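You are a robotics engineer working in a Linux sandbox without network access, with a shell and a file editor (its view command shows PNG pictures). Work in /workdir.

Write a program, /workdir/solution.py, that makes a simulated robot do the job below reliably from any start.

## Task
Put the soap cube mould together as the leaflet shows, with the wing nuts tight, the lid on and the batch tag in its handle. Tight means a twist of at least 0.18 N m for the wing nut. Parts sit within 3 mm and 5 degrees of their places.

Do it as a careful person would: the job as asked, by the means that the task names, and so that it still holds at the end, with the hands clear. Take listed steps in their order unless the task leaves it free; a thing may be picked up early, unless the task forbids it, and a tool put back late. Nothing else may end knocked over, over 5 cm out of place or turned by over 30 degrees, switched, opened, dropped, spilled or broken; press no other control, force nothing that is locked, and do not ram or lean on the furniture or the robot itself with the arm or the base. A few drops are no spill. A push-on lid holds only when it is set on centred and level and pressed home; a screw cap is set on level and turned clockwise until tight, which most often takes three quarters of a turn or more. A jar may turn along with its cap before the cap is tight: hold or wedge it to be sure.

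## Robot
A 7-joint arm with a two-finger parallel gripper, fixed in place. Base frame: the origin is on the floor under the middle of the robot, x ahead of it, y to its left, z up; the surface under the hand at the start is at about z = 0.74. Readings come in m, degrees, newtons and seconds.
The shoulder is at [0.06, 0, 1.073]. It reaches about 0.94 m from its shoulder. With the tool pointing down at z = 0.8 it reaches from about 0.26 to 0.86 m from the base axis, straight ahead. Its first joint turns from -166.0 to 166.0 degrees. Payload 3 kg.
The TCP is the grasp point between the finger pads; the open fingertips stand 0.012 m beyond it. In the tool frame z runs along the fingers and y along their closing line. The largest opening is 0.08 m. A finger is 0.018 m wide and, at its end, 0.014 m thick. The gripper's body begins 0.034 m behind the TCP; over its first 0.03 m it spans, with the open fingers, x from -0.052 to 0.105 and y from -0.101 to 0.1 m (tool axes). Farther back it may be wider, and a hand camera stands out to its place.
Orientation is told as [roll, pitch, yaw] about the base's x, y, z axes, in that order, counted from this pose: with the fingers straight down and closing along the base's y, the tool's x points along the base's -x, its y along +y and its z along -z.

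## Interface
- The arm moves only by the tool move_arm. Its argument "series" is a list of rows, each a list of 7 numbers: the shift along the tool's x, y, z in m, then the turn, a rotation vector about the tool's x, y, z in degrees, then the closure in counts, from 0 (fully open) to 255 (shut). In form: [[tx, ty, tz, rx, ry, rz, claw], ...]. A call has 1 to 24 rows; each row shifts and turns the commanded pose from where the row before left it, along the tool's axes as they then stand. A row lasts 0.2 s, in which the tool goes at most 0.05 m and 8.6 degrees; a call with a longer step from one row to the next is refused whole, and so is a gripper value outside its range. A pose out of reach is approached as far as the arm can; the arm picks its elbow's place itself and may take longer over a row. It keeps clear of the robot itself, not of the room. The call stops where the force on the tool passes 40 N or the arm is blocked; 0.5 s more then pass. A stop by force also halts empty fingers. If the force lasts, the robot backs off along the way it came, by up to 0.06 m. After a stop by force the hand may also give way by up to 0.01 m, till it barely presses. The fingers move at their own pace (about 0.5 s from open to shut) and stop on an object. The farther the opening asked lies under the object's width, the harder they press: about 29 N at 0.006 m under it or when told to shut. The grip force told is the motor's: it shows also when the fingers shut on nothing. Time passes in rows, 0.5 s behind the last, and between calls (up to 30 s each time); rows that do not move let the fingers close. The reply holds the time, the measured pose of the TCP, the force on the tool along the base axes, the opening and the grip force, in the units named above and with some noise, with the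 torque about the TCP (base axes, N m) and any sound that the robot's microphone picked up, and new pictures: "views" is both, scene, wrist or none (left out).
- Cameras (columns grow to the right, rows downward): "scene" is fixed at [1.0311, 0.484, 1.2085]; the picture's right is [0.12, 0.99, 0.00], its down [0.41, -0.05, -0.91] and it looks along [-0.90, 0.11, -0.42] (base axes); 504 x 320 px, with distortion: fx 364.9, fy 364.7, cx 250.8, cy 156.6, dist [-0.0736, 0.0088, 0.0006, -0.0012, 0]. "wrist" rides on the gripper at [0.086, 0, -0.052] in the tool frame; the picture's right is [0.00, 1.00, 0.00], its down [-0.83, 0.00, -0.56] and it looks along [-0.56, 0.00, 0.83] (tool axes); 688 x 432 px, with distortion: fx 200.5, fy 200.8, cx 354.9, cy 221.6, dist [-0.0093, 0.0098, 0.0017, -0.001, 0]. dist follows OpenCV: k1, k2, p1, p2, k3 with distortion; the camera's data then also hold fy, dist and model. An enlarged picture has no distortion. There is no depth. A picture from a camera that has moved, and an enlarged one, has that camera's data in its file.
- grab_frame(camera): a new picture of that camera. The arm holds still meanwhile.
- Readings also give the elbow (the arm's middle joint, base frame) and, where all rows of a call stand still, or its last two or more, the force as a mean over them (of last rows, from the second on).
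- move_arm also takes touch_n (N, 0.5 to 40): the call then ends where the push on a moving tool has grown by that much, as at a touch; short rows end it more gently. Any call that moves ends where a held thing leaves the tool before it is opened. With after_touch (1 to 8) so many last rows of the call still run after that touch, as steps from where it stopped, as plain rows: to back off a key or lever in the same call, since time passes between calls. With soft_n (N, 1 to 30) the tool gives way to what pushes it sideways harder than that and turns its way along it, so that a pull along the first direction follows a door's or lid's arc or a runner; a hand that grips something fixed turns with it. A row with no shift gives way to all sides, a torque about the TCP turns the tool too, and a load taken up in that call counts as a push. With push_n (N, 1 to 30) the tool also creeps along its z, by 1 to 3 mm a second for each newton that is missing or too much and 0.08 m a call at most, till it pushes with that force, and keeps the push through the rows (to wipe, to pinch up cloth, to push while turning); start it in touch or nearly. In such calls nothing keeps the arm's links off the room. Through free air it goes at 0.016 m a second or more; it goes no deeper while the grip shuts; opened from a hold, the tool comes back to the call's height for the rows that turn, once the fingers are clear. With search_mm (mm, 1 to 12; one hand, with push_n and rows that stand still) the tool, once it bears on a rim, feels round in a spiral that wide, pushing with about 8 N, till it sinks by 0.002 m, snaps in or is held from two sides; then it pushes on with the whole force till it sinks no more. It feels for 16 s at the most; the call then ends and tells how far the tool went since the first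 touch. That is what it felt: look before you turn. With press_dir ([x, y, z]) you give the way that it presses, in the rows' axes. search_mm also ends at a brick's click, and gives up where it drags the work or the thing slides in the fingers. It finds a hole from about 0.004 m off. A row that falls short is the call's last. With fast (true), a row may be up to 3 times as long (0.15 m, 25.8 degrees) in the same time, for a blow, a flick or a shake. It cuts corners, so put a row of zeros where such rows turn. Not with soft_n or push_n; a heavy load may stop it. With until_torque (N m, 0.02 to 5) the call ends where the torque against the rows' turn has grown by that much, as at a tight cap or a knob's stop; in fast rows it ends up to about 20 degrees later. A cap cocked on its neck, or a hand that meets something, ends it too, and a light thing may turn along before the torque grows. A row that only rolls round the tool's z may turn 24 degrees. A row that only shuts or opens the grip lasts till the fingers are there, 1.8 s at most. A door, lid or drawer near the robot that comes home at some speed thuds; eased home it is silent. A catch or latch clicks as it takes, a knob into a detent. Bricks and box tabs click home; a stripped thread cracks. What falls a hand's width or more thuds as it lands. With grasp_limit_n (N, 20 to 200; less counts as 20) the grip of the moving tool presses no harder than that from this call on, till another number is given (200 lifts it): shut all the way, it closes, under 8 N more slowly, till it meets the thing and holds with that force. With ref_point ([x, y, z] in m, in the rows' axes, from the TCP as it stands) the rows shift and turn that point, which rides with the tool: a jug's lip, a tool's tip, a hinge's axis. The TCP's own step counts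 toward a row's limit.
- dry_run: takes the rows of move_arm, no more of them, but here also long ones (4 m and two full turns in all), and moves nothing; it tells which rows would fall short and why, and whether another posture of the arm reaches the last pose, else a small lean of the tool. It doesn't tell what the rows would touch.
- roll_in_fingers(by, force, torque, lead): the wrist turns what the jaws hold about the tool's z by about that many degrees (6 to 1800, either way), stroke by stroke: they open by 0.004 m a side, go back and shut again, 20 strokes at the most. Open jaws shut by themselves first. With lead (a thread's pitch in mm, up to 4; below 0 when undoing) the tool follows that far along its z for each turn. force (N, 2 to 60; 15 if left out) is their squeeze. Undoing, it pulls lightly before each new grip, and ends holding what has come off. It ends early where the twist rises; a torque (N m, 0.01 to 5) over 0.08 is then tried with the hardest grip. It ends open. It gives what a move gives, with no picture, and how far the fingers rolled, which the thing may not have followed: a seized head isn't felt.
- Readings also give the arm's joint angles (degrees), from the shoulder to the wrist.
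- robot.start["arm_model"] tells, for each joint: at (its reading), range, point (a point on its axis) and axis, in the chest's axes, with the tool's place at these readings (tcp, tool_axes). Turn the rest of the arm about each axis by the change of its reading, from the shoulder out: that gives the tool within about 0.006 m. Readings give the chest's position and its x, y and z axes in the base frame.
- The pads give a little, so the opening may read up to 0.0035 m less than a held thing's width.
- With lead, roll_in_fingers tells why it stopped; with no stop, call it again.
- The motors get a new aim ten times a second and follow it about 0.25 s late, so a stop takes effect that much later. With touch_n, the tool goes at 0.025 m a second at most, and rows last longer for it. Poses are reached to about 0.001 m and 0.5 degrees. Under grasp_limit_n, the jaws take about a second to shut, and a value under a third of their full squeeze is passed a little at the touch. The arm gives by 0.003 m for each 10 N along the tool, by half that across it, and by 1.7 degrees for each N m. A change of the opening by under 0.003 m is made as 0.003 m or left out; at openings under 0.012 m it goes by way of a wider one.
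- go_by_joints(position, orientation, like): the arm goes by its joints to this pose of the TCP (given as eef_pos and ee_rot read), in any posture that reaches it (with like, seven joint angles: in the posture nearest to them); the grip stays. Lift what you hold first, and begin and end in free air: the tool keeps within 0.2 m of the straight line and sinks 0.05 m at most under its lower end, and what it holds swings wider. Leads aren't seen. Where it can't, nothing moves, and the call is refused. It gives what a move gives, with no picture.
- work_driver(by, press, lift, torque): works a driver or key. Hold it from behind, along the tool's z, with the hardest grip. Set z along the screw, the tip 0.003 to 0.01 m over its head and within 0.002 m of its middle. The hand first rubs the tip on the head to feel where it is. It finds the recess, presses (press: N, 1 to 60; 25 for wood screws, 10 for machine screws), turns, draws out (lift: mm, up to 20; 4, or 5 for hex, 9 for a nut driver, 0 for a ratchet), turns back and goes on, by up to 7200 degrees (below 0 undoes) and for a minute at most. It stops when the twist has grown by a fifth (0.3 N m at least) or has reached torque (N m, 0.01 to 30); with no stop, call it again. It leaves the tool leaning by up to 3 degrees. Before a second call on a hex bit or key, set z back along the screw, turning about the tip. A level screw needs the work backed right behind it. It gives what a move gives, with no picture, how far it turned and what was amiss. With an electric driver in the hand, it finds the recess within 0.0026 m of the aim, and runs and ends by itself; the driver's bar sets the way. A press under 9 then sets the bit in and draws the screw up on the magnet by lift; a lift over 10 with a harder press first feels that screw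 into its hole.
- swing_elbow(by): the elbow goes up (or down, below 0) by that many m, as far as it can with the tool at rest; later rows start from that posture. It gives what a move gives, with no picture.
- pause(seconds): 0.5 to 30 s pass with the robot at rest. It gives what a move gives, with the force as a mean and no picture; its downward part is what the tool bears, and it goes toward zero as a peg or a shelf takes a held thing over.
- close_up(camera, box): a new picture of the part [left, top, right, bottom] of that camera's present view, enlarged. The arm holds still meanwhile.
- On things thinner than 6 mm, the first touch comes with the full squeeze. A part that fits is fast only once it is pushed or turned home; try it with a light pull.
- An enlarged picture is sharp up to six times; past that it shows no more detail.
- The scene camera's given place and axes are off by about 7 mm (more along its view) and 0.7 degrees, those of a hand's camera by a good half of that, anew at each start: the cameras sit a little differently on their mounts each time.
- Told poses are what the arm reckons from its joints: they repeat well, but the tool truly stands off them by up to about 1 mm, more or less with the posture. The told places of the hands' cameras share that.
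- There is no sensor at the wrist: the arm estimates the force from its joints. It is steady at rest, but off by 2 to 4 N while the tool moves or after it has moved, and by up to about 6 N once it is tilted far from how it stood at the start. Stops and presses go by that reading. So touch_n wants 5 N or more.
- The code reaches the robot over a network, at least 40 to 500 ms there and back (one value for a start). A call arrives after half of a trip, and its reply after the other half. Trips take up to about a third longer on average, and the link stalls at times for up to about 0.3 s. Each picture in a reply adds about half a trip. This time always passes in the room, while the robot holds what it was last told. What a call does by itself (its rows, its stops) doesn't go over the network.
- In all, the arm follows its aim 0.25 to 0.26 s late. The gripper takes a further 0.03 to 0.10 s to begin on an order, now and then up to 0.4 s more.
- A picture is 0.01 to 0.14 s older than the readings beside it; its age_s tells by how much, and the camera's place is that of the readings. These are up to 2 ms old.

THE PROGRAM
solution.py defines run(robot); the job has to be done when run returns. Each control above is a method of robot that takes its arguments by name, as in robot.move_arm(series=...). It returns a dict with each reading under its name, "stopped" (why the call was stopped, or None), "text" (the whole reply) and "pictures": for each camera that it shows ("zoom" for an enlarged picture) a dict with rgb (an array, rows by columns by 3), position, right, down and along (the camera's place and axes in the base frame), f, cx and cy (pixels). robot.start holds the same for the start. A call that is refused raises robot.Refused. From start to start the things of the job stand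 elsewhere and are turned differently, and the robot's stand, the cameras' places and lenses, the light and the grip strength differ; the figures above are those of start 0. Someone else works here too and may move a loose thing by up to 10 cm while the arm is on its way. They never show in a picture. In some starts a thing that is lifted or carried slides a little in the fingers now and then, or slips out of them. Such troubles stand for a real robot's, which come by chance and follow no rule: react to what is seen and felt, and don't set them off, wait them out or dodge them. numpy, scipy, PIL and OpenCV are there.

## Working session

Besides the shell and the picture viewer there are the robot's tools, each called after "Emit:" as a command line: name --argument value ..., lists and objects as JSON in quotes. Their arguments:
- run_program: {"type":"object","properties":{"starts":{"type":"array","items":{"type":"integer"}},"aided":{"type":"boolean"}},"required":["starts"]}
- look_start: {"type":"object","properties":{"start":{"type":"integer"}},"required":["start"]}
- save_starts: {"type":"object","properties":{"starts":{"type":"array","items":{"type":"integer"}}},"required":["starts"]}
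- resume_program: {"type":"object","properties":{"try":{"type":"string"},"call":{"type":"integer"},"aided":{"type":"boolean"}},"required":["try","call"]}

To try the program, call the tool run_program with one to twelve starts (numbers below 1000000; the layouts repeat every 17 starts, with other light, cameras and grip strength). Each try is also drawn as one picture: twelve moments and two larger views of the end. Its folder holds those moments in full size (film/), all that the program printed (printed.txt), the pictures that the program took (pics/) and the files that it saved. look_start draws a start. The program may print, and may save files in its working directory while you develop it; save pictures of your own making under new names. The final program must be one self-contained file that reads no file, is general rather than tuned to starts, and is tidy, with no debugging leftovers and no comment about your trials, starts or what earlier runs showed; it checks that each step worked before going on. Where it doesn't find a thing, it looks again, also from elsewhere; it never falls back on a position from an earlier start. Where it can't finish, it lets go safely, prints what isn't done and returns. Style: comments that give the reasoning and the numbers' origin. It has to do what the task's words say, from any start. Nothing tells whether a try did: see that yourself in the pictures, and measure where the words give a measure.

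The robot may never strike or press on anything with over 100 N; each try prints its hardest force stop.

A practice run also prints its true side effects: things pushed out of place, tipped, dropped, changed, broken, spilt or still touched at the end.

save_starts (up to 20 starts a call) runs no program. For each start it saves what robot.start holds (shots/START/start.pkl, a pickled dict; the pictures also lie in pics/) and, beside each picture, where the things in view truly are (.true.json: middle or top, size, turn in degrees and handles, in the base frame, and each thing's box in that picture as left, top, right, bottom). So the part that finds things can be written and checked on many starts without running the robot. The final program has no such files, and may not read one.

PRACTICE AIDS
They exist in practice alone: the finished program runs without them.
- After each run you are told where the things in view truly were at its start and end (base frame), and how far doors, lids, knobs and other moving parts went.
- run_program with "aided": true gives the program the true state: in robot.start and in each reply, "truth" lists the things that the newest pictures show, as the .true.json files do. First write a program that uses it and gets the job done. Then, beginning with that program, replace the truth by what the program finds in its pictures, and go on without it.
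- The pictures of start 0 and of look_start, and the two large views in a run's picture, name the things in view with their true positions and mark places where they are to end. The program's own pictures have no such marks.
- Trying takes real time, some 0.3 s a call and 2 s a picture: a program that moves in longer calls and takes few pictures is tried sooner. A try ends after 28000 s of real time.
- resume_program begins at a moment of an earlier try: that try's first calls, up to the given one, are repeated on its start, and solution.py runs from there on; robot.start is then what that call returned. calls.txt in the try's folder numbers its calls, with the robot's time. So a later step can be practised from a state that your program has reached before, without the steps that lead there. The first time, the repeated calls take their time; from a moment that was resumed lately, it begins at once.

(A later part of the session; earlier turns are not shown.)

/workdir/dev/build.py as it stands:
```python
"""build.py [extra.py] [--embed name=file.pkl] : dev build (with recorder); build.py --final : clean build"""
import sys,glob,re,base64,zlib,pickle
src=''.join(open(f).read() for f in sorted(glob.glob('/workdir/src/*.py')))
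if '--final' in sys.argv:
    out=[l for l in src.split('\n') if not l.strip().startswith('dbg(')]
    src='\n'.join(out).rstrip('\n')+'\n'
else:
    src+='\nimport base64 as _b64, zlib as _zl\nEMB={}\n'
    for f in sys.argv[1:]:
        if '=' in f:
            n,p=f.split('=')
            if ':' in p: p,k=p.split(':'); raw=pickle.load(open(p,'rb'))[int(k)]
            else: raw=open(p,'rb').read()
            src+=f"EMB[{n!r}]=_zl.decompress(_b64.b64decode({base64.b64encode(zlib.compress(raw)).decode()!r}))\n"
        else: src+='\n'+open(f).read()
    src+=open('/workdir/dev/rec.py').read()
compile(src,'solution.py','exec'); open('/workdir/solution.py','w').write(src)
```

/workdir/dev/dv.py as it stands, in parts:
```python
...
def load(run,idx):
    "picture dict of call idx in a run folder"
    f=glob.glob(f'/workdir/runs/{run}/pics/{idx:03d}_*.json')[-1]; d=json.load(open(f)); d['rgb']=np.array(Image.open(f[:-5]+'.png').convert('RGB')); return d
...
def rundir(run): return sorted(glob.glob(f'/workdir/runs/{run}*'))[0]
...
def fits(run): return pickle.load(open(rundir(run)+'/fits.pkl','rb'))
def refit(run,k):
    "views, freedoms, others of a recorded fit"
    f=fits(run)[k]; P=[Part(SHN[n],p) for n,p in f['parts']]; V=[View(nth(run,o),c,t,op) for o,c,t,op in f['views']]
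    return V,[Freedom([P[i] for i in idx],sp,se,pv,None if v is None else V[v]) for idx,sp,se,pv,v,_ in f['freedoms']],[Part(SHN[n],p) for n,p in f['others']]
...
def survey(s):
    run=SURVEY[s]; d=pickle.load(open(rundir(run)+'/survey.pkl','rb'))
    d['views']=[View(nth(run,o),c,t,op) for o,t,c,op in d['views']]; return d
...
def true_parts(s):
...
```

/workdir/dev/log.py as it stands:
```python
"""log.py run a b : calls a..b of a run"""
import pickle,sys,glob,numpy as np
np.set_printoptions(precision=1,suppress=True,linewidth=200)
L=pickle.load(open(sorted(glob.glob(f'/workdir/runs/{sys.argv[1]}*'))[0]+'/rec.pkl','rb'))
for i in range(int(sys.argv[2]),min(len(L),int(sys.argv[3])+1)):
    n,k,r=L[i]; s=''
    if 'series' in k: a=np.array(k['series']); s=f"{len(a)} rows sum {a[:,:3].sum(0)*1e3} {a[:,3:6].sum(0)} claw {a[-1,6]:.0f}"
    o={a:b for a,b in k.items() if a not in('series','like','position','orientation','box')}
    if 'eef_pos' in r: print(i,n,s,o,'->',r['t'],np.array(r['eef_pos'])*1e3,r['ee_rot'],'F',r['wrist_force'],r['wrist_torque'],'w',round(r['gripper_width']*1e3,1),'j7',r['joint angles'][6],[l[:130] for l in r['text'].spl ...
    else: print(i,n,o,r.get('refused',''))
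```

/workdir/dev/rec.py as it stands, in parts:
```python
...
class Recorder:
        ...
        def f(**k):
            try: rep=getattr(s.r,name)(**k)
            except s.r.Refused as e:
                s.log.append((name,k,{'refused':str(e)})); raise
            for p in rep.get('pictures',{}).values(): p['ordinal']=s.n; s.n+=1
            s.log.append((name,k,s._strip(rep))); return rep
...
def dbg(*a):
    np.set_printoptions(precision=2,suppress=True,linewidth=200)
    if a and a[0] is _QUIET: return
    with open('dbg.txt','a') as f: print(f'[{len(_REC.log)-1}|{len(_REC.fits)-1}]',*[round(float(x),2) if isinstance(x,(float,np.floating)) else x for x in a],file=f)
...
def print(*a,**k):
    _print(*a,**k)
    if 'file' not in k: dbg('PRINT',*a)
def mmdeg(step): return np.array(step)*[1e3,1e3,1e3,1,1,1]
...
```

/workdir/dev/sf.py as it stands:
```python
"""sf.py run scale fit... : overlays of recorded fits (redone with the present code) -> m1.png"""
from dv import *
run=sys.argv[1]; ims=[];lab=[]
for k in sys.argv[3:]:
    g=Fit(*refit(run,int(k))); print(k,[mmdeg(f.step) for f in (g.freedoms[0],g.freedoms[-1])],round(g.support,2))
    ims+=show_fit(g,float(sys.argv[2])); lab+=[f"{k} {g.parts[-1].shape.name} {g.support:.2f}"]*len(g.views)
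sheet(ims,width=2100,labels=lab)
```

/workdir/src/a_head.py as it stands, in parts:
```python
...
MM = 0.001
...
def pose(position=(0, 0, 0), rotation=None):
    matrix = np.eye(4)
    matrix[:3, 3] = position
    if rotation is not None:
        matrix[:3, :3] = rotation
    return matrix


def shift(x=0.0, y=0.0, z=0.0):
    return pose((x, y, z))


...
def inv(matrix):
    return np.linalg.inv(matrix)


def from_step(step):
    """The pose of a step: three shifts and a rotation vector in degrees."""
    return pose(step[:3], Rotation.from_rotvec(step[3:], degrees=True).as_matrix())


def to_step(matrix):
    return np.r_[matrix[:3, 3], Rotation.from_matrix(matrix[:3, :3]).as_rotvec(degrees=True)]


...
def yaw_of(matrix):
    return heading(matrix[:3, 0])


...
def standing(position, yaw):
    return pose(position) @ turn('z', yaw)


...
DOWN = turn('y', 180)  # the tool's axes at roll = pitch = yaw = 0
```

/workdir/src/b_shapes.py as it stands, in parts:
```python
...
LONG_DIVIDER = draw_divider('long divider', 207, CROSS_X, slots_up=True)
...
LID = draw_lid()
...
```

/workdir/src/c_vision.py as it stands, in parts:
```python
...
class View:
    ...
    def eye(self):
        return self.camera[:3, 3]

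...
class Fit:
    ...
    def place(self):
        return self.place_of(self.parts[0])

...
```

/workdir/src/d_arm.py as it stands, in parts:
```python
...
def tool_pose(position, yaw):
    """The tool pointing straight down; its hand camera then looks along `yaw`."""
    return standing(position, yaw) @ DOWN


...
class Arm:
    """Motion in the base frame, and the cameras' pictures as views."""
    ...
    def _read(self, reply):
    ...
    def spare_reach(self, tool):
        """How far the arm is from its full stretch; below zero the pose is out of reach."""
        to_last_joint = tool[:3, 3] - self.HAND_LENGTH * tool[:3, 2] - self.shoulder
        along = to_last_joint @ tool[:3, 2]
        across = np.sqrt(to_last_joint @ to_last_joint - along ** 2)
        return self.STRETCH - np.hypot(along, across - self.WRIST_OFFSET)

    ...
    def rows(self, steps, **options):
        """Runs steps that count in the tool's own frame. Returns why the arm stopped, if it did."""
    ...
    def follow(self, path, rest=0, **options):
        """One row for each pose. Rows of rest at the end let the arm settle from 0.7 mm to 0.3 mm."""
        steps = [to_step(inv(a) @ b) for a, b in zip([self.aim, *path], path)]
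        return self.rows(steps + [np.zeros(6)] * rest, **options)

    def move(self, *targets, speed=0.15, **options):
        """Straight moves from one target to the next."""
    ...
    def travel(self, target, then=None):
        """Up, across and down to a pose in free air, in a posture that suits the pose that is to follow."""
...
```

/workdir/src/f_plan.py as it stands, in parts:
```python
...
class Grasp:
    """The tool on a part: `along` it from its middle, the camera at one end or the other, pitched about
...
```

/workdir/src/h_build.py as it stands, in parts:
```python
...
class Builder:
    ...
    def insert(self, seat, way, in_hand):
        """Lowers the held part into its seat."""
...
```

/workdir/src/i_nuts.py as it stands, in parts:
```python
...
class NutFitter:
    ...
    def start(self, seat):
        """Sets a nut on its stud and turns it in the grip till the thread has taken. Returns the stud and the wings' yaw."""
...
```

```bash
cd /workdir && head -75 runs/022_start0/dbg.txt | awk '{printf "%s\n",$0}' | sed 's/  */ /g' | awk '/\]\]/{print;next} NR%13<=7{print}' | head -44; python3 dev/log.py 022_start0 7 14 | cut -c1-200
```

```text
[173|-1] hover 
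 [[-0.01 -0.17 0. -0.08 -0.09 0.11]
 [-0.08 -0.25 0. -0.01 0.35 -0.07]
 [-0.1 0.18 0.5 0.16 0.05 -0. ]
 [-0.14 -0.21 -0.3 0.28 0.04 -0.02]
 [-0.49 -0.05 -0. -0.12 0.19 -0.23]
 [-0.16 0.03 0.1 -0.02 0.15 0.04]
 [ 0.45 0.22 -0.4 0.26 -0.07 -0.06]]
[173|-1] PRINT hover [0.38 0.23 0.36 0.18 0.2 0.16]
[173|-1] rest 
 [[-0.01 -0.07 -0.1 -0.08 -0.09 0.11]
 [-0.08 -0.25 -0.1 -0.01 0.35 -0.07]
 [-0.09 0.28 0.2 0.16 0.05 -0. ]
 [-0.14 -0.11 -0.5 0.28 0.04 -0.02]
 [-0.49 0.05 -0.1 -0.12 0.19 -0.23]
 [ 0.65 0.21 0. -0.15 0.12 0.37]
 [ 0.45 0.22 -0.5 0.26 -0.07 -0.06]]
[173|-1] PRINT rest [0.36 0.25 0.33 0.18 0.2 0.16]
[173|-1] corr0 
 [[ 0.09 -0.07 0.2 -0.08 -0.09 0.11]
 [ 0.24 0.95 0.7 -0.01 -0.15 -0.07]
 [ 0.09 -0.63 -0.2 -0.34 0.05 -0. ]
 [ 0.16 -0.43 0.1 -0.22 0.04 -0.02]
 [-0.19 -0.16 -0.2 0.05 -0.27 0.25]
 [-0.46 -0.39 0.7 -0.15 0.12 -0.13]
 [ 0.36 0.23 -0. -0.24 -0.17 0.54]]
[173|-1] PRINT corr0 [0.32 0.42 0.52 0.17 0.21 0.22]
[173|-1] corr1 
 [[-0.11 -0.06 -0.4 -0.08 -0.09 0.11]
 [ 0.32 -0.55 0. -0.01 -0.15 -0.07]
 [ 0.01 0.47 0.3 0.16 0.15 -0. ]
 [ 0.51 -0.17 -0.4 0.09 0.15 -0. ]
 [ 0.72 0.14 -0.2 -0.05 0.23 0.25]
 [ 0.54 0.01 -0.9 0.15 -0.18 -0.13]
 [-0.13 -0.58 -0.6 -0.04 0.23 -0.26]]
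[173|-1] PRINT corr1 [0.43 0.44 0.45 0.15 0.18 0.21]
[173|-1] corr2 
 [[-0.12 -0.16 0. -0.08 0.41 -0.39]
 [-0.58 -0.73 -0.3 -0.01 -0.15 -0.07]
 [ 0.03 0.5 -0.4 0.1 -0.18 0.21]
 [ 0.4 0.43 0.2 0.09 -0.35 -0. ]
 [ 0.13 -0.25 0.9 0.05 -0.27 -0.25]
 [ 0.13 0.21 0.4 0.15 -0.18 -0.13]
 [-0.32 0.52 0.1 -0.04 0.23 -0.26]]
7 move_arm 2 rows sum [0.  0.1 1.6] [ 0.1  0.1 -0.1] claw 0 {} -> 8.6 [ 49.9 679.5 898.3] [-0.1, 0.0, 89.0] F [0.0, 1.3, -0.2] [-0.16, 0.09, 0.05] w 79.9 j7 3.1 
8 move_arm 2 rows sum [-0.1  0.1  1.3] [ 0.1  0.1 -0.1] claw 0 {} -> 9.5 [ 49.9 679.7 897.4] [-0.1, 0.0, 89.0] F [-0.8, 1.1, -0.5] [-0.16, 0.01, 0.09] w 79.9 j7 3.1 
9 move_arm 2 rows sum [0.1 0.1 1.9] [ 0.1  0.1 -0.1] claw 0 {} -> 10.5 [ 50.  679.7 895.5] [-0.1, 0.5, 89.5] F [-1.2, -0.3, -1.8] [-0.01, -0.07, 0.12] w 79.9 j7 2.6 
10 move_arm 1 rows sum [0. 0. 5.] [0. 0. 0.] claw 0 {'touch_n': 10} -> 11.3 [ 50.1 679.7 890.6] [-0.1, 0.5, 89.5] F [0.1, 0.2, -0.7] [-0.09, 0.01, 0.11] w 79.9 j7 2.6 
11 move_arm 1 rows sum [0. 0. 5.] [0. 0. 0.] claw 0 {'touch_n': 10} -> 12.1 [ 50.  679.5 885.1] [-0.1, 0.5, 89.5] F [-1.4, 0.3, -0.6] [0.01, -0.15, 0.17] w 79.9 j7 2.6 
12 move_arm 3 rows sum [ 0.  0. 15.] [0. 0. 0.] claw 0 {'touch_n': 10} -> 13.2 [ 49.6 680.  870.3] [-0.1, 0.5, 89.5] F [-1.7, -0.5, 0.4] [0.12, -0.18, 0.19] w 79.9 j7 2.8 
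13 move_arm 5 rows sum [0. 0. 5.] [0. 0. 0.] claw 0 {} -> 14.8 [ 49.5 679.4 865.4] [-0.1, 0.5, 89.5] F [0.2, 0.9, -1.1] [-0.08, 0.01, 0.08] w 79.9 j7 2.8 
14 move_arm 3 rows sum [  0.5  -0.6 -84.8] [0. 0. 0.] claw 0 {} -> 16.0 [ 50.1 678.6 950.2] [-0.1, 0.5, 89.5] F [-0.1, -0.2, 0.4] [0.08, -0.03, 0.08] w 79.9 j7 2.8 
```

```bash
cd /workdir && cat > dev/x_prec.py <<'EOF'
def run(robot):
    arm=Arm(robot); rng=np.random.default_rng(1)
    def err(t): return mmdeg(to_step(inv(t)@arm.tool))
    R={}
    for pos,yaw in (((0.05,0.68,0.93),89),((0.28,0.70,0.93),45)):
        home=tool_pose(pos,yaw)
        arm.travel(home)
        for rep in range(6):
          for name,sz,frame in (('tool2.5',2.5,'tool'),('base2.5',2.5,'base'),('tool1.3',1.3,'tool')):
            t=home@from_step(rng.normal(size=6)*[.001,.001,.001,.4,.4,.4])
            st=from_step(np.array([MM,MM,MM,.5,.5,.5])*sz)
            pre=t@inv(st) if frame=='tool' else pose(t[:3,3])@inv(st)@pose(rotation=t[:3,:3])
            arm.follow([pre,t],rest=1); R.setdefault((name,yaw),[]).append(err(t))
            if name=='tool2.5':
                t=t@shift(z=0.015)
                arm.rows([np.r_[0,0,.005,0,0,0]]*3,touch_n=10); R.setdefault(('touch15',yaw),[]).append(err(t))
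            arm.move(home)
    for k,v in R.items(): dbg(k,'\n',np.array(v)); print(k,np.mean(v,0).round(2),np.std(v,0).round(2))
EOF
python3 dev/build.py dev/x_prec.py
```

```text
(no output)
```

Emit:
run_program --starts '[0]'

```text
start 0: the program ran to its end; ended at 93 s after 89 calls; force stops 0; side effects: none; picture: runs/023_start0/film.png
truly, at the start (base frame, m): cube mould base middle [0.165, 0.67, 0.793], turned 0.0 degrees; long mould wall middle [-0.115, 0.565, 0.774], turned 0.0 degrees; short mould wall middle [0.52, 0.605, 0.774], turned -90.0 degrees; long divider middle [0.46, 0.75, 0.771], turned 0.0 degrees; clamp bar middle [0.165, 0.535, 0.762], turned 90.0 degrees; long mould wall middle [-0.115, 0.51, 0.774], turned 180.0 degrees; short mould wall middle [0.565, 0.605, 0.774], turned 90.0 degrees; long divider middle [0.46, 0.708, 0.771], turned 0.0 degrees; clamp bar middle [0.165, 0.473, 0.762], turned 90.0 degrees; short divider middle [0.35, 0.605, 0.771], turned 90.0 degrees; short divider middle [0.391, 0.605, 0.771], turned 90.0 degrees; short divider middle [0.432, 0.605, 0.771], turned 90.0 degrees; short divider middle [0.473, 0.605, 0.771], turned 90.0 degrees; mould lid middle [-0.167, 0.719, 0.767], turned 18.0 degrees; batch tag middle [0.535, 0.49, 0.774], turned 0.0 degrees; wing nut middle [0.452, 0.469, 0.758], turned 166.0 degrees
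truly, at the end (base frame, m): cube mould base middle [0.165, 0.67, 0.793], turned 0.0 degrees; long mould wall middle [-0.115, 0.565, 0.774], turned 0.0 degrees; short mould wall middle [0.52, 0.605, 0.774], turned -90.0 degrees; long divider middle [0.46, 0.75, 0.771], turned 0.0 degrees; clamp bar middle [0.165, 0.535, 0.762], turned 90.0 degrees; long mould wall middle [-0.115, 0.51, 0.774], turned 180.0 degrees; short mould wall middle [0.565, 0.605, 0.774], turned 90.0 degrees; long divider middle [0.46, 0.708, 0.771], turned 0.0 degrees; clamp bar middle [0.165, 0.473, 0.762], turned 90.0 degrees; short divider middle [0.35, 0.605, 0.771], turned 90.0 degrees; short divider middle [0.391, 0.605, 0.771], turned 90.0 degrees; short divider middle [0.432, 0.605, 0.771], turned 90.0 degrees; short divider middle [0.473, 0.605, 0.771], turned 90.0 degrees; mould lid middle [-0.167, 0.719, 0.767], turned 18.0 degrees; batch tag middle [0.535, 0.49, 0.774], turned 0.0 degrees; wing nut middle [0.452, 0.469, 0.758], turned 166.0 degrees
('tool2.5', 89) [ 0.22  0.06 -0.11  0.06 -0.06  0.  ] [0.23 0.55 0.33 0.15 0.17 0.1 ]
('touch15', 89) [ 0.01 -0.01 -0.03  0.04 -0.06 -0.01] [0.29 0.49 0.24 0.17 0.17 0.08]
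('base2.5', 89) [ 0.1   0.11 -0.13  0.06 -0.05  0.14] [0.35 0.22 0.18 0.11 0.21 0.13]
('tool1.3', 89) [-0.07  0.01  0.02  0.02 -0.03  0.08] [0.13 0.37 0.18 0.11 0.2  0.17]
('tool2.5', 45) [ 0.05 -0.21  0.08 -0.14 -0.1  -0.03] [0.44 0.29 0.37 0.17 0.14 0.11]
('touch15', 45) [-0.15 -0.06  0.26 -0.12 -0.09 -0.03] [0.27 0.32 0.19 0.17 0.12 0.11]
('base2.5', 45) [ 0.04 -0.12  0.22 -0.11 -0.02  0.  ] [0.24 0.19 0.27 0.24 0.15 0.12]
('tool1.3', 45) [-0.01 -0.07  0.14 -0.1  -0.08 -0.03] [0.31 0.29 0.5  0.27 0.17 0.08]
real s 56 cpu 1
```

```bash
cd /workdir/dev && cat > t23.py <<'EOF'
from dv import *
L=pickle.load(open(rundir('023')+'/rec.pkl','rb'))
for i,(n,k,r) in enumerate(L):
    if i<20 or 45<i<62: print(i,n[:5],np.array(r['eef_pos'])*1e3,r['ee_rot'], (np.array(k['position'])*1e3,np.round(k['orientation'],2)) if n[:2]=='go' else '')
EOF
python3 t23.py
```

```text
0 start [ 150.2  444.1 1071.8] [0.0, 0.0, -0.1] 
1 go_by [ 50.1 680.2 949.9] [0.0, 0.3, 89.0] (array([ 50., 680., 950.]), array([ 0., -0., 89.]))
2 move_ [ 50.1 679.8 930.1] [-0.1, -0.3, 88.9] 
3 move_ [ 48.9 679.6 929.6] [0.3, 0.1, 88.8] 
4 move_ [ 48.9 679.9 914.6] [0.3, 0.1, 88.8] 
5 move_ [ 49.9 679.8 929.9] [0.3, -0.4, 88.8] 
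6 move_ [ 49.6 680.2 929.8] [0.0, -0.4, 88.8] 
7 move_ [ 49.8 680.2 929.7] [-0.1, -0.4, 88.8] 
8 move_ [ 50.4 680.9 930.4] [-0.1, -0.4, 89.3] 
9 move_ [ 50.  679.9 930.4] [-0.1, -0.5, 89.3] 
10 move_ [ 51.  680.9 930.4] [0.3, 0.2, 88.6] 
11 move_ [ 49.8 681.  915.2] [0.3, 0.2, 88.6] 
12 move_ [ 48.6 679.4 929.7] [-0.2, 0.1, 89.1] 
13 move_ [ 51.6 682.5 930. ] [-0.1, 0.0, 88.7] 
14 move_ [ 48.8 680.3 929.9] [-0.1, 0.0, 89.2] 
15 move_ [ 50.5 678.1 930.4] [-0.9, 0.2, 88.6] 
16 move_ [ 48.6 679.7 928.9] [-0.4, 0.2, 89.1] 
17 move_ [ 50.8 680.4 929.5] [-0.2, -0.5, 89.4] 
18 move_ [ 50.9 680.3 914.4] [-0.2, -0.5, 89.4] 
19 move_ [ 49.9 680.2 929.7] [-0.1, 0.0, 88.9] 
46 go_by [277.5 701.  950. ] [0.0, -0.3, 45.0] (array([280., 700., 950.]), array([ 0.,  0., 45.]))
47 move_ [282.  699.2 930.2] [0.1, 0.5, 45.0] 
48 move_ [279.  698.1 931.1] [0.0, -0.3, 44.5] 
49 move_ [279.1 698.4 915.7] [0.0, -0.3, 44.5] 
50 move_ [280.4 699.4 929.3] [0.0, -0.2, 45.0] 
51 move_ [280.4 699.7 930.6] [-0.4, -0.6, 44.9] 
52 move_ [280.4 699.9 929.5] [0.1, -0.3, 44.9] 
53 move_ [280.7 697.8 932.3] [-0.3, 0.6, 45.3] 
54 move_ [280.  699.1 929.2] [-0.1, -0.1, 45.3] 
55 move_ [281.3 701.4 930.9] [0.1, -0.4, 44.8] 
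56 move_ [281.1 701.6 915.5] [0.1, -0.3, 44.8] 
57 move_ [279.9 699.7 929.5] [-0.3, 0.1, 44.9] 
58 move_ [279.9 700.2 929.7] [0.4, -0.2, 45.2] 
59 move_ [279.9 699.5 930. ] [0.1, 0.2, 45.2] 
60 move_ [280.8 699.1 931.1] [-0.7, -0.1, 45.1] 
61 move_ [279.8 699.1 930.1] [-0.3, 0.2, 45.1] 
```

```bash
cd /workdir/dev && cat > t23.py <<'EOF'
from dv import *
def toolof(r): return pose(r['eef_pos'], Rotation.from_euler('xyz', r['ee_rot'], degrees=True).as_matrix()) @ DOWN
def req(k): return pose(k['position'], Rotation.from_euler('xyz', k['orientation'], degrees=True).as_matrix()) @ DOWN
for run in sys.argv[1:]:
  L=pickle.load(open(rundir(run)+'/rec.pkl','rb'))
  for hyp in ('measured','requested'):
    aim=toolof(L[0][2]); E=[]; last=None
    for i,(n,k,r) in enumerate(L):
        if 'eef_pos' not in r: continue
        t=toolof(r)
        if n=='move_arm':
            for s in k['series']: aim=aim@from_step(np.array(s[:6]))
            if r['stopped'] or 'out of reach' in r['text']: aim=t
            elif last=='go_by_joints' and not np.any(k['series'][-1][:6]): E.append(mmdeg(to_step(inv(aim)@t)))
            if run=='023' and hyp=='requested' and (i<19 or 46<i<60): print(i,len(k['series']),mmdeg(to_step(inv(aim)@t)))
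        elif n=='go_by_joints': aim=t if hyp=='measured' else req(k)
        last=n
    print(run,hyp,len(E),np.sqrt(np.mean(np.square(E),0)),np.abs(E).max(0))
EOF
python3 t23.py 023 021_start3 021_start14 | cut -c1-150; python3 - <<'EOF'
import pickle
L=pickle.load(open('/workdir/runs/023_start0/rec.pkl','rb'))
print(L[46][2]['text'][:400])
EOF
```

```text
023 measured 2 [0.62 1.4  0.16 0.1  0.41 0.07] [0.85 1.98 0.2  0.1  0.5  0.1 ]
2 2 [ 0.1 -0.2 -0.   0.1  0.   0.1]
3 3 [-0.02  0.17  0.17  0.22  0.04  0.02]
4 3 [-0.34  0.04  0.17  0.22  0.04  0.02]
5 1 [ 0.11  0.    0.2  -0.3  -0.1   0.2 ]
6 3 [ 0.25 -0.28 -0.06 -0.12 -0.11 -0.02]
7 1 [-0.29  0.11  0.4   0.1  -0.1   0.2 ]
8 3 [-0.27 -0.32  0.19 -0.14 -0.12 -0.18]
9 1 [ 0.  -0.1 -0.3  0.1 -0.2 -0.3]
10 3 [-0.24 -0.82 -0.31 -0.19 -0.02 -0.  ]
11 3 [-0.37  0.35 -0.11 -0.19 -0.02 -0.  ]
12 1 [ 0.39  0.57 -0.01  0.01  0.08 -0.1 ]
13 3 [-0.05 -0.49 -0.13  0.08 -0.1   0.21]
14 1 [-0.51  0.38 -0.21 -0.09 -0.02 -0.2 ]
15 3 [-0.46 -0.25 -0.32 -0.11 -0.07  0.13]
16 1 [ 0.09  0.58  0.79  0.21  0.18 -0.1 ]
17 3 [-0.13  0.03  0.03 -0.04 -0.03 -0.13]
18 3 [ 0.09 -0.01  0.13 -0.04 -0.03 -0.13]
47 2 [ 0.11  0.49 -0.2  -0.1   0.2   0.  ]
48 3 [ 0.4  -0.04 -0.63 -0.16 -0.02  0.16]
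49 3 [ 0.19  0.15 -0.23 -0.16 -0.02  0.16]
50 1 [ 0.25 -0.21  0.49 -0.1   0.    0.  ]
51 3 [-0.   -0.02 -0.1   0.11  0.01 -0.16]
52 1 [-0.1   0.14  0.29 -0.2  -0.1   0.1 ]
53 3 [-0.36 -0.04 -0.05 -0.05 -0.22  0.1 ]
54 1 [ 0.75 -0.14  0.59 -0.    0.1  -0.3 ]
55 3 [-0.56 -0.02 -0.26  0.   -0.06 -0.01]
56 3 [-0.46  0.23  0.14  0.    0.04 -0.01]
57 1 [-0.27 -0.17  0.23  0.3   0.04  0.09]
58 3 [-0.22 -0.09  0.21 -0.06 -0.13  0.17]
59 1 [-0.13 -0.31 -0.27 -0.1   0.14 -0.21]
023 requested 2 [0.1  0.38 0.14 0.1  0.14 0.07] [0.11 0.49 0.2  0.1  0.2  0.1 ]
021_start3 measured 230 [0.47 0.58 0.47 0.15 0.15 0.18] [1.98 1.66 1.18 0.45 0.5  0.42]
021_start3 requested 230 [0.3  0.31 0.34 0.14 0.14 0.16] [0.73 0.87 1.02 0.4  0.3  0.35]
021_start14 measured 42 [0.65 0.72 0.56 0.16 0.17 0.18] [1.53 1.66 1.16 0.44 0.4  0.6 ]
021_start14 requested 42 [0.36 0.4  0.33 0.11 0.15 0.14] [0.93 1.68 0.75 0.19 0.3  0.37]
t: 48.7
eef_pos: [0.2775, 0.701, 0.95]
ee_rot: [0.0, -0.3, 45.0]
wrist_force: [0.7, 0.5, -1.4]
wrist_torque: [0.07, -0.01, 0.05]
gripper_width: 0.0799
gripper_force: 0.1
joint angles: [73.6, 40.1, -1.1, 77.5, 0.6, 62.2, 27.5]
elbow: [0.137, 0.2551, 1.2619]
chest position: [-0.0001, 0.0, 1.0729]
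chest axes: [[1.0, 0.0, 0.0], [0.0, 1.0, 0.0], [0.0, 0.0, 1.0]]
```

```bash
cd /workdir
python3 dev/log.py 021_start0 611 632 | cut -c1-210; grep -c . runs/021_start0/calls.txt; python3 - <<'EOF'
import pickle,glob,re,collections
for d in sorted(glob.glob('/workdir/runs/0[12]*')):
    try: L=pickle.load(open(d+'/rec.pkl','rb'))
    except Exception: continue
    keys=collections.Counter()
    for i,(n,k,r) in enumerate(L):
        t=r.get('text','')
        for l in t.split('\n'):
            if 'sound' in l.lower() or 'heard' in l.lower() or 'left the tool' in l or 'thud' in l: print(d[-12:],i,n,l[:110],r.get('gripper_width'))
EOF
```

```text
611 move_arm 4 rows sum [-10.3  -0.   12.3] [-0.  0.  0.] claw 255 {'touch_n': 6} -> 1043.9 [285.1 475.2 771.4] [0.0, 40.3, -173.6] F [0.3, -1.5, -1.3] [0.31, -0.08, 0.29] w 30.6 j7 -34.1 
612 move_arm 6 rows sum [-4.5 -0.   5.4] [-0. -0.  0.] claw 255 {'touch_n': 5} -> 1045.7 [284.7 475.1 767.7] [0.0, 40.3, -173.6] F [2.6, -3.1, -3.6] [0.46, -0.06, 0.35] w 13.9 j7 -33.6 ["stopped in row 6: the f
613 move_arm 1 rows sum [0. 0. 0.] [0. 0. 0.] claw 121 {} -> 1046.7 [284.7 475.1 767.6] [0.0, 40.3, -173.6] F [2.8, -3.0, -3.9] [0.48, -0.08, 0.36] w 42.2 j7 -33.6 ['mean force: [2.79, -3.0, -3.86]']
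614 move_arm 3 rows sum [ 19.4   0.  -22.9] [ 0.  0. -0.] claw 121 {} -> 1048.0 [285.6 475.4 797.2] [0.0, 40.3, -173.6] F [1.6, -1.3, -3.5] [0.24, -0.26, 0.16] w 42.2 j7 -37.3 
615 move_arm 6 rows sum [  98.5   -0.  -116.2] [ 0.  0. -0.] claw 121 {} -> 1049.8 [285.6 475.7 950.2] [0.0, 40.2, -173.6] F [2.2, -2.6, -1.4] [0.24, -0.12, 0.25] w 42.2 j7 -61.5 
616 go_by_joints  {} -> 1053.1 [246.4 462.6 950.1] [0.0, -0.2, 19.2] F [0.0, -1.2, -1.5] [0.32, -0.12, 0.13] w 42.2 j7 49.4 
617 move_arm 2 rows sum [-0.2  0.3  9.7] [-0.   0.2 -0.1] claw 121 {} -> 1054.1 [246.4 463.7 940.3] [-0.2, 0.4, 19.2] F [0.7, -1.2, -0.6] [0.23, -0.01, 0.16] w 42.2 j7 49.2 
618 close_up {'camera': 'wrist'} 
619 move_arm 1 rows sum [ 0.   0.  -9.6] [ 0. -0. -0.] claw 121 {} -> 1055.0 [246.4 463.2 949.6] [-0.2, 0.4, 19.2] F [-0.2, -0.4, -0.4] [0.08, -0.13, 0.04] w 42.2 j7 49.0 
620 go_by_joints  {} -> 1058.0 [302.8 433.3 949.9] [0.2, 0.1, 109.1] F [0.0, -0.6, 0.3] [0.12, 0.2, 0.18] w 42.2 j7 -48.2 
621 move_arm 2 rows sum [-0.6  0.   9.5] [ 0.2 -0.1 -0.2] claw 121 {} -> 1059.0 [301.7 433.8 940.9] [-0.4, -0.1, 109.6] F [1.4, -0.2, -0.2] [0.16, 0.2, 0.16] w 42.2 j7 -48.0 
622 close_up {'camera': 'wrist'} 
623 move_arm 1 rows sum [-0.  -0.1 -9.1] [ 0. -0. -0.] claw 121 {} -> 1072.3 [301.9 434.  949.4] [-0.4, -0.1, 109.6] F [-1.6, -2.3, -1.6] [0.39, -0.13, 0.1] w 42.2 j7 -48.3 
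624 go_by_joints  {} -> 1073.6 [278.4 474.2 950.2] [0.1, -0.1, 119.1] F [-1.3, -0.6, -1.0] [0.22, -0.17, 0.08] w 42.2 j7 -53.8 
625 move_arm 6 rows sum [  0.3  -0.3 138.9] [ 0.1  0.1 -0.1] claw 121 {} -> 1075.4 [279.3 474.3 810.9] [0.1, -0.1, 119.0] F [-0.5, -1.9, -1.5] [0.25, -0.12, 0.11] w 42.2 j7 -52.6 
626 move_arm 1 rows sum [0. 0. 0.] [0. 0. 0.] claw 121 {} -> 1076.1 [279.2 474.4 811.1] [0.1, -0.1, 119.0] F [-0.5, -2.0, -1.5] [0.26, -0.09, 0.09] w 42.2 j7 -52.6 ['mean force: [-0.48, -1.94, -1.59]']
627 move_arm 1 rows sum [-0.2  0.6 19.6] [ 0.1  0.1 -0.2] claw 121 {} -> 1076.9 [278.4 473.6 791. ] [-0.3, 0.2, 119.5] F [-1.1, -1.5, -1.1] [0.23, -0.05, 0.12] w 42.2 j7 -51.9 
628 move_arm 4 rows sum [ 0.  0. 15.] [ 0.  0. -0.] claw 121 {'touch_n': 6} -> 1078.3 [278.9 473.7 775.9] [-0.3, 0.2, 119.6] F [0.6, -1.3, -0.4] [0.29, 0.17, 0.11] w 42.2 j7 -53.1 
629 move_arm 5 rows sum [-0.  0.  5.] [-0. -0.  0.] claw 121 {'touch_n': 6} -> 1079.9 [278.9 473.6 771.2] [-0.3, 0.1, 119.5] F [-1.3, -1.7, -0.5] [0.33, 0.0, 0.14] w 42.2 j7 -53.0 
630 move_arm 1 rows sum [0. 0. 0.] [0. 0. 0.] claw 255 {} -> 1081.3 [278.9 473.5 771.2] [-0.3, 0.1, 119.5] F [-1.2, -1.7, -0.7] [0.31, -0.03, 0.16] w 0.0 j7 -53.0 ['mean force: [-1.29, -1.67, -0.56]']
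631 move_arm 4 rows sum [ -0.   0. -25.] [0. 0. 0.] claw 255 {} -> 1082.7 [278.  473.9 795.8] [-0.3, 0.1, 119.5] F [-0.1, -1.2, -2.2] [0.24, -0.01, 0.0] w 0.0 j7 -52.8 
632 move_arm 1 rows sum [0. 0. 0.] [0. 0. 0.] claw 121 {} -> 1083.7 [278.4 473.9 795.8] [-0.4, 0.2, 119.6] F [-0.5, -0.2, -1.8] [0.12, -0.07, 0.06] w 41.8 j7 -52.9 ['mean force: [-0.47, -0.4, -1.81]']
1284
s/021_start0 584 move_arm stopped in row 2: the held thing left the tool; the commanded pose is now the measured one 0.0177
```

```bash
cd /workdir && tail -12 runs/021_start14/dbg.txt | cut -c1-170; python3 dev/log.py 021_start14 160 169 | cut -c1-230; cd dev; python3 - <<'EOF'
from dv import *
import re
F=fits('021_start14')
print([(k,f['call'],f['parts'][-1][0]) for k,f in enumerate(F) if 155<f['call']<170])
for s in range(17):
    P=true_parts(s); b=survey(s)['base']
    print(s,(b[:2,3]*1e3).round(),round(yaw_of(b)),[ (p.place[:2,3]*1e3).round().tolist() for p in P if p.shape is LONG_DIVIDER], 'lid',[((p.place[:2,3]*1e3).round().tolist(),round(yaw_of(p.place))) for p in P if p.shape is LID])
EOF
python3 sf.py 021_start14 1.5 58
```

```text
[160|57]   check [ 0.22  0.42 -0.53 -0.43  0.03 -0.45]
[160|57] ===== long divider grasp -70 -24 10 yaw 174 way 0.0 t 273.2
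[164|58]   part  [-0.35  0.58  0.01  0.31  0.04  0.02] 0.78 156
[167|58]    stopped: a row fell short [-1.3 -0.5 -0.8] [ 0.11  0.02 -0.03] 28.3
[167|58] PRINT the fingers met something beside the long divider; looking again
[186|76] survey 6 views, missing 0
[186|76] PRINT no grasp on the long divider is within reach; looking again
[201|93] survey 5 views, missing 0
[201|93] PRINT no grasp on the long divider is within reach; looking again
[219|110] survey 6 views, missing 0
[219|110] PRINT Stopped: no grasp on the long divider is within reach. Not done: long divider, short divider, short divider, short divider, short divider, clamp bar, clam
[219|110] PRINT real s 569 cpu 77
160 close_up {'camera': 'scene'} 
161 go_by_joints  {} -> 277.2 [388.3 795.1 950.1] [-15.0, 23.2, 173.8] F [-0.2, 0.1, -1.9] [0.11, 0.13, -0.18] w 14.3 j7 -102.6 
162 move_arm 5 rows sum [-37.4  23.7  88.3] [-0.   0.  -0.2] claw 210 {} -> 279.7 [391.6 794.7 851.5] [-15.0, 23.2, 173.8] F [-0.5, -0.3, -1.1] [0.13, 0.16, -0.11] w 14.3 j7 -100.0 
163 move_arm 1 rows sum [0. 0. 0.] [0. 0. 0.] claw 96 {} -> 280.9 [391.6 794.6 851.5] [-15.0, 23.2, 174.3] F [-0.4, -0.1, -1.0] [0.07, 0.12, -0.06] w 50.3 j7 -100.5 ['mean force: [-0.49, -0.19, -1.12]']
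164 close_up {'camera': 'wrist'} 
165 move_arm 1 rows sum [0. 0. 0.] [0. 0. 0.] claw 166 {} -> 282.6 [391.6 794.6 851.4] [-15.0, 23.2, 174.3] F [-0.5, -0.3, -1.0] [0.07, 0.12, -0.06] w 28.3 j7 -100.5 ['mean force: [-0.49, -0.17, -1.13]']
166 move_arm 2 rows sum [-26.2  10.7  27.4] [-3.4  0.  -1.7] claw 166 {} -> 284.0 [379.6 791.7 814.3] [-10.7, 23.8, 176.0] F [-0.6, -0.7, -1.1] [0.1, 0.1, -0.14] w 28.3 j7 -99.6 
167 move_arm 7 rows sum [ 0.6 -1.8 25.6] [ 0. -0.  0.] claw 166 {'touch_n': 10} -> 285.4 [382.1 792.3 806.5] [-10.7, 23.7, 176.0] F [-1.3, -0.5, -0.8] [0.11, 0.02, -0.03] w 28.3 j7 -100.0 ['out of reach, approached as far as the a
168 move_arm 5 rows sum [  57.7  -24.4 -129.1] [ 0. -0.  0.] claw 166 {} -> 287.5 [382.2 792.4 949.1] [-10.6, 23.7, 176.0] F [-0.1, -0.4, -1.6] [0.1, 0.15, -0.13] w 28.3 j7 -103.4 
169 go_by_joints  {} -> 291.4 [-239.3  644.9 1036. ] [-0.1, 20.1, 89.8] F [-0.3, 0.5, 0.2] [-0.12, 0.08, -0.01] w 28.3 j7 24.5 
[(57, 160, 'long divider'), (58, 164, 'long divider')]
0 [166. 669.] 0 [[460.0, 750.0], [460.0, 708.0]] lid [([-167.0, 719.0], 18)]
1 [160. 622.] 0 [[455.0, 702.0], [455.0, 660.0]] lid [([-130.0, 685.0], -8)]
2 [185. 721.] -1 [[482.0, 793.0], [481.0, 751.0]] lid [([-99.0, 748.0], -1)]
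3 [116. 678.] -1 [[413.0, 752.0], [412.0, 710.0]] lid [([-188.0, 718.0], -179)]
4 [117. 616.] -1 [[415.0, 690.0], [414.0, 648.0]] lid [([-259.0, 663.0], 10)]
5 [143. 619.] 1 [[436.0, 704.0], [437.0, 662.0]] lid [([-143.0, 634.0], 1)]
6 [165. 720.] 0 [[460.0, 800.0], [460.0, 758.0]] lid [([-118.0, 748.0], 176)]
7 [145. 729.] -2 [[443.0, 797.0], [441.0, 755.0]] lid [([-180.0, 781.0], -94)]
8 [100. 706.] 0 [[394.0, 787.0], [395.0, 745.0]] lid [([-182.0, 752.0], 90)]
9 [412. 600.] -45 [[677.0, 449.0], [647.0, 419.0]] lid [([237.0, 827.0], -47)]
10 [154. 721.] 0 [[449.0, 802.0], [449.0, 760.0]] lid [([-187.0, 769.0], 107)]
11 [201. 615.] 0 [[494.0, 697.0], [495.0, 655.0]] lid [([-112.0, 677.0], -92)]
12 [216. 620.] 0 [[510.0, 700.0], [510.0, 658.0]] lid [([-97.0, 665.0], -158)]
13 [165. 720.] 0 [[460.0, 800.0], [460.0, 758.0]] lid [([-134.0, 735.0], -9)]
14 [165. 720.] 0 [[460.0, 800.0], [460.0, 758.0]] lid [([-190.0, 776.0], 131)]
15 [106. 630.] 0 [[402.0, 710.0], [402.0, 668.0]] lid [([-245.0, 724.0], -48)]
16 [214. 670.] 0 [[510.0, 750.0], [510.0, 708.0]] lid [([-140.0, 731.0], -53)]
58 [array([-0.35,  0.58,  0.01,  0.31,  0.04,  0.02]), array([-0.35,  0.58,  0.01,  0.31,  0.04,  0.02])] 0.78
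```

```bash
cd /workdir/dev && cat t21.py | head -20; python3 - <<'EOF'
from dv import *
class R: pass
L=pickle.load(open(rundir('021_start14')+'/rec.pkl','rb'))
r=R(); r.start=pickle.load(open('/workdir/shots/14/start.pkl','rb')); arm=Arm(r)
print(arm.shoulder, arm.model['range'].T)
for i in (140+11,161,162,166,167):
    if 'eef_pos' in L[i][2]:
        arm._read(L[i][2]); print(i,arm.joints,round(arm.spare_reach(arm.tool)*1e3,1), L[i][2]['elbow'])
print(L[167][2]['text'][-500:])
# all calls that fell short, any run
for d in sorted(glob.glob('/workdir/runs/0[12]*')):
    try: M=pickle.load(open(d+'/rec.pkl','rb'))
    except Exception: continue
    for i,(n,k,rr) in enumerate(M):
        if 'out of reach' in rr.get('text','') and 'eef_pos' in rr:
            t=pose(rr['eef_pos'], Rotation.from_euler('xyz', rr['ee_rot'], degrees=True).as_matrix()) @ DOWN
            print(d[-11:],i,rr['joint angles'],round(arm.spare_reach(t)*1e3,1))
EOF
```

```text
from dv import *
class R: pass
r=R(); r.start=pickle.load(open('/workdir/shots/3/start.pkl','rb')); arm=Arm(r)
print({k:(np.array(v).shape if not isinstance(v,str) else v) for k,v in r.start['arm_model'].items()})
L=pickle.load(open('/workdir/runs/020_start3/rec.pkl','rb'))
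for i in (0,68,84,91):
    arm._read(L[i][2]); print(mmdeg(to_step(inv(arm.tool)@arm.tool_at(arm.joints))))
for yaw in (92,60,-90):
  for p in (30,35,45,-45):
    t0=time.time(); T=standing((.241,.417,.755),yaw)@turn('y',-p)@DOWN; q=arm.posture(T); print(yaw,p,q if q is None else q.round(),round(time.time()-t0,2))
[ 0.06 -0.    1.07] [[-164.  -99. -164.    6. -164.  -33. -209.]
 [ 164.   99.  164.  174.  164.  179.  119.]]
151 [ 93.4  42.3  -7.   74.6  -8.1  63.  -87.6] 61.4 [0.0541, 0.273, 1.2509]
161 [  80.2   62.5  -20.5   48.    -1.4   51.2 -102.6] 12.4 [0.1418, 0.3058, 1.15]
162 [  78.6   71.6  -19.1   45.5   -2.5   44.8 -100. ] 9.5 [0.15, 0.3131, 1.0989]
166 [ 78.3  78.1 -18.9  37.3  -3.5  50.  -99.6] 3.1 [0.1519, 0.313, 1.062]
   stopped: a row fell short [-1.3 -0.5 -0.8] [ 0.11  0.02 -0.03] 28.299999999999997
167 [  75.5   86.4  -18.5   22.6   -3.3   56.1 -100. ] 0.6 [0.1648, 0.3041, 1.015]
[-10.7, 23.7, 176.0]
wrist_force: [-1.3, -0.5, -0.8]
wrist_torque: [0.11, 0.02, -0.03]
gripper_width: 0.0283
gripper_force: 0.1
joint angles: [75.5, 86.4, -18.5, 22.6, -3.3, 56.1, -100.0]
elbow: [0.1648, 0.3041, 1.015]
out of reach, approached as far as the arm can: row 3 (row 3: the arm is stretched; short by 0.005 m and 0.0 degrees)
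joints allow a turn about the tool's z of: [220.0, -110.0]
chest position: [0.0001, -0.0001, 1.073]
chest axes: [[1.0, 0.0, 0.0], [0.0, 1.0, 0.0], [0.0, 0.0, 1.0]]
/016_start0 12 [129.5, 84.8, -85.5, 100.2, 85.3, 85.1, 118.7] 164.3
/016_start0 13 [129.5, 84.8, -85.5, 100.2, 85.3, 85.1, 118.8] 164.3
/016_start0 14 [129.5, 84.8, -85.5, 100.2, 85.3, 85.1, 118.8] 164.3
/017_start0 1 [129.4, 84.0, -86.0, 100.0, 84.4, 85.5, 119.0] 163.5
/020_start3 68 [163.7, -46.5, -105.0, 162.5, 18.9, -32.7, -71.9] 445.7
021_start14 167 [75.5, 86.4, -18.5, 22.6, -3.3, 56.1, -100.0] 0.6
```

View /workdir/m1.png

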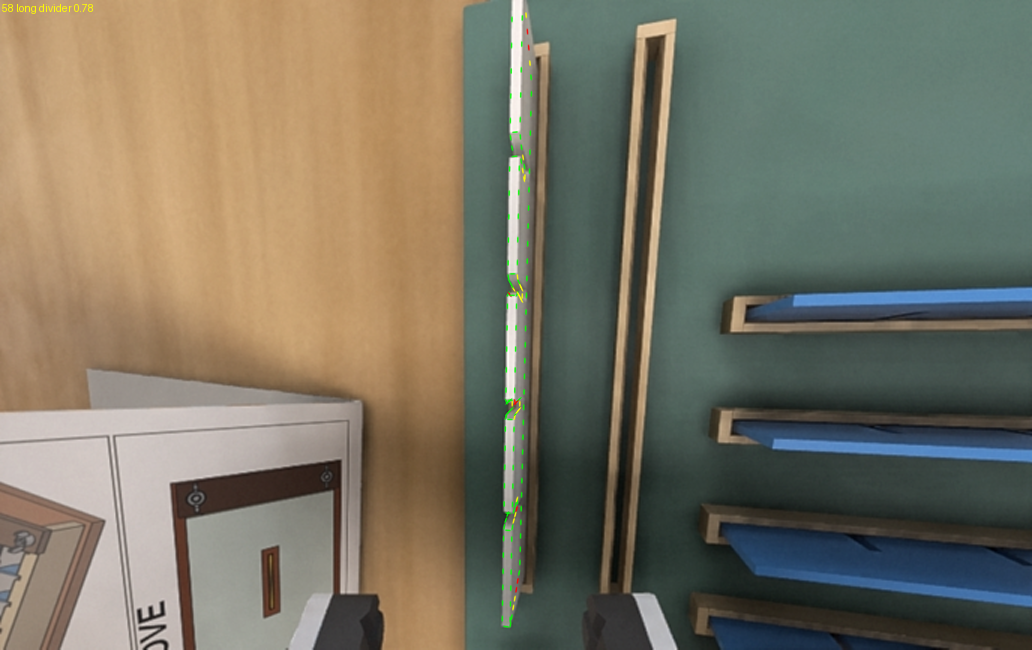

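```bash
cd /workdir/dev && cat > t24.py <<'EOF'
from dv import *
class R: pass
r=R(); r.start=pickle.load(open('/workdir/shots/14/start.pkl','rb')); arm=Arm(r)
for xy,yaw in (((.482,.793),-1),((.460,.800),0),((.510,.750),0),((.481,.751),0)):
    place=standing((*xy,.749),yaw); print(xy)
    for along in (-.07,-.08,-.095):
      for h in (.042,.048):
        row=[]
        for pitch in (0,-12,-24,-32,-40,-48):
            g=Grasp(LONG_DIVIDER,along,0,pitch,0); g.height=h
            for roll in np.arange(0,40,.5):
                g.roll=roll
                if arm.spare_reach(g.at(place))>.002: break
            row.append(roll)
        print('  ',along,h,np.array(row))
EOF
python3 t24.py; python3 - <<'EOF'
import sys; sys.path.insert(0,'/workdir/dev')
from dv import *
v=refit('021_start14',58)[0][0]
# rack rim in the level z
for z in (.757,.759,.761):
    def at(px):
        d=v.camera[:3,:3]@np.r_[(np.array(px)/1.5-v.centre)/v.focal,1]; return (v.eye+d*(z-v.eye[2])/d[2])*1e3
    print(z,[at(p)[:2].round(1).tolist() for p in ((637,26),(676,19),(648,39),(665,36),(604,560),(612,560),(627,560),(635,560))])
EOF
```

```text
(0.482, 0.793)
   -0.07 0.042 [24.  18.5 15.5 14.5 14.5 16. ]
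   -0.07 0.048 [23.  18.  15.  13.5 13.5 15. ]
   -0.08 0.042 [22.  17.  14.  13.  13.  14.5]
   -0.08 0.048 [21.5 16.5 13.5 12.  12.  13. ]
   -0.095 0.042 [19.5 15.  12.  11.  11.  12. ]
   -0.095 0.048 [18.5 14.  11.  10.  10.  11. ]
(0.46, 0.8)
   -0.07 0.042 [22.5 17.  14.  13.5 13.5 14.5]
   -0.07 0.048 [21.5 16.5 13.5 12.5 12.5 13.5]
   -0.08 0.042 [20.5 15.5 13.  12.  12.  13. ]
   -0.08 0.048 [19.5 15.  12.  11.  11.  12. ]
   -0.095 0.042 [18.  13.5 11.  10.  10.  11. ]
   -0.095 0.048 [17.5 13.  10.   9.   9.  10. ]
(0.51, 0.75)
   -0.07 0.042 [12.5  7.   3.   1.5  0.   0. ]
   -0.07 0.048 [12.   6.5  3.   1.   0.   0. ]
   -0.08 0.042 [11.   5.5  2.   0.   0.   0. ]
   -0.08 0.048 [10.5  5.   1.5  0.   0.   0. ]
   -0.095 0.042 [8.5 4.  0.5 0.  0.  0. ]
   -0.095 0.048 [8.  3.5 0.  0.  0.  0. ]
(0.481, 0.751)
   -0.07 0.042 [8.  3.5 0.  0.  0.  0. ]
   -0.07 0.048 [7.5 3.5 0.  0.  0.  0. ]
   -0.08 0.042 [6.5 2.5 0.  0.  0.  0. ]
   -0.08 0.048 [6.5 2.  0.  0.  0.  0. ]
   -0.095 0.042 [5. 1. 0. 0. 0. 0.]
   -0.095 0.048 [4.5 1.  0.  0.  0.  0. ]
0.757 [[571.5, 763.3], [571.5, 750.7], [567.0, 759.4], [567.0, 753.9], [369.6, 762.4], [370.1, 759.0], [370.9, 752.8], [371.3, 749.6]]
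0.759 [[570.2, 763.5], [570.1, 751.0], [565.7, 759.6], [565.7, 754.1], [370.6, 762.6], [371.1, 759.2], [371.9, 753.1], [372.3, 749.9]]
0.761 [[568.8, 763.6], [568.8, 751.3], [564.4, 759.8], [564.4, 754.4], [371.6, 762.7], [372.1, 759.4], [372.9, 753.4], [373.3, 750.2]]
```

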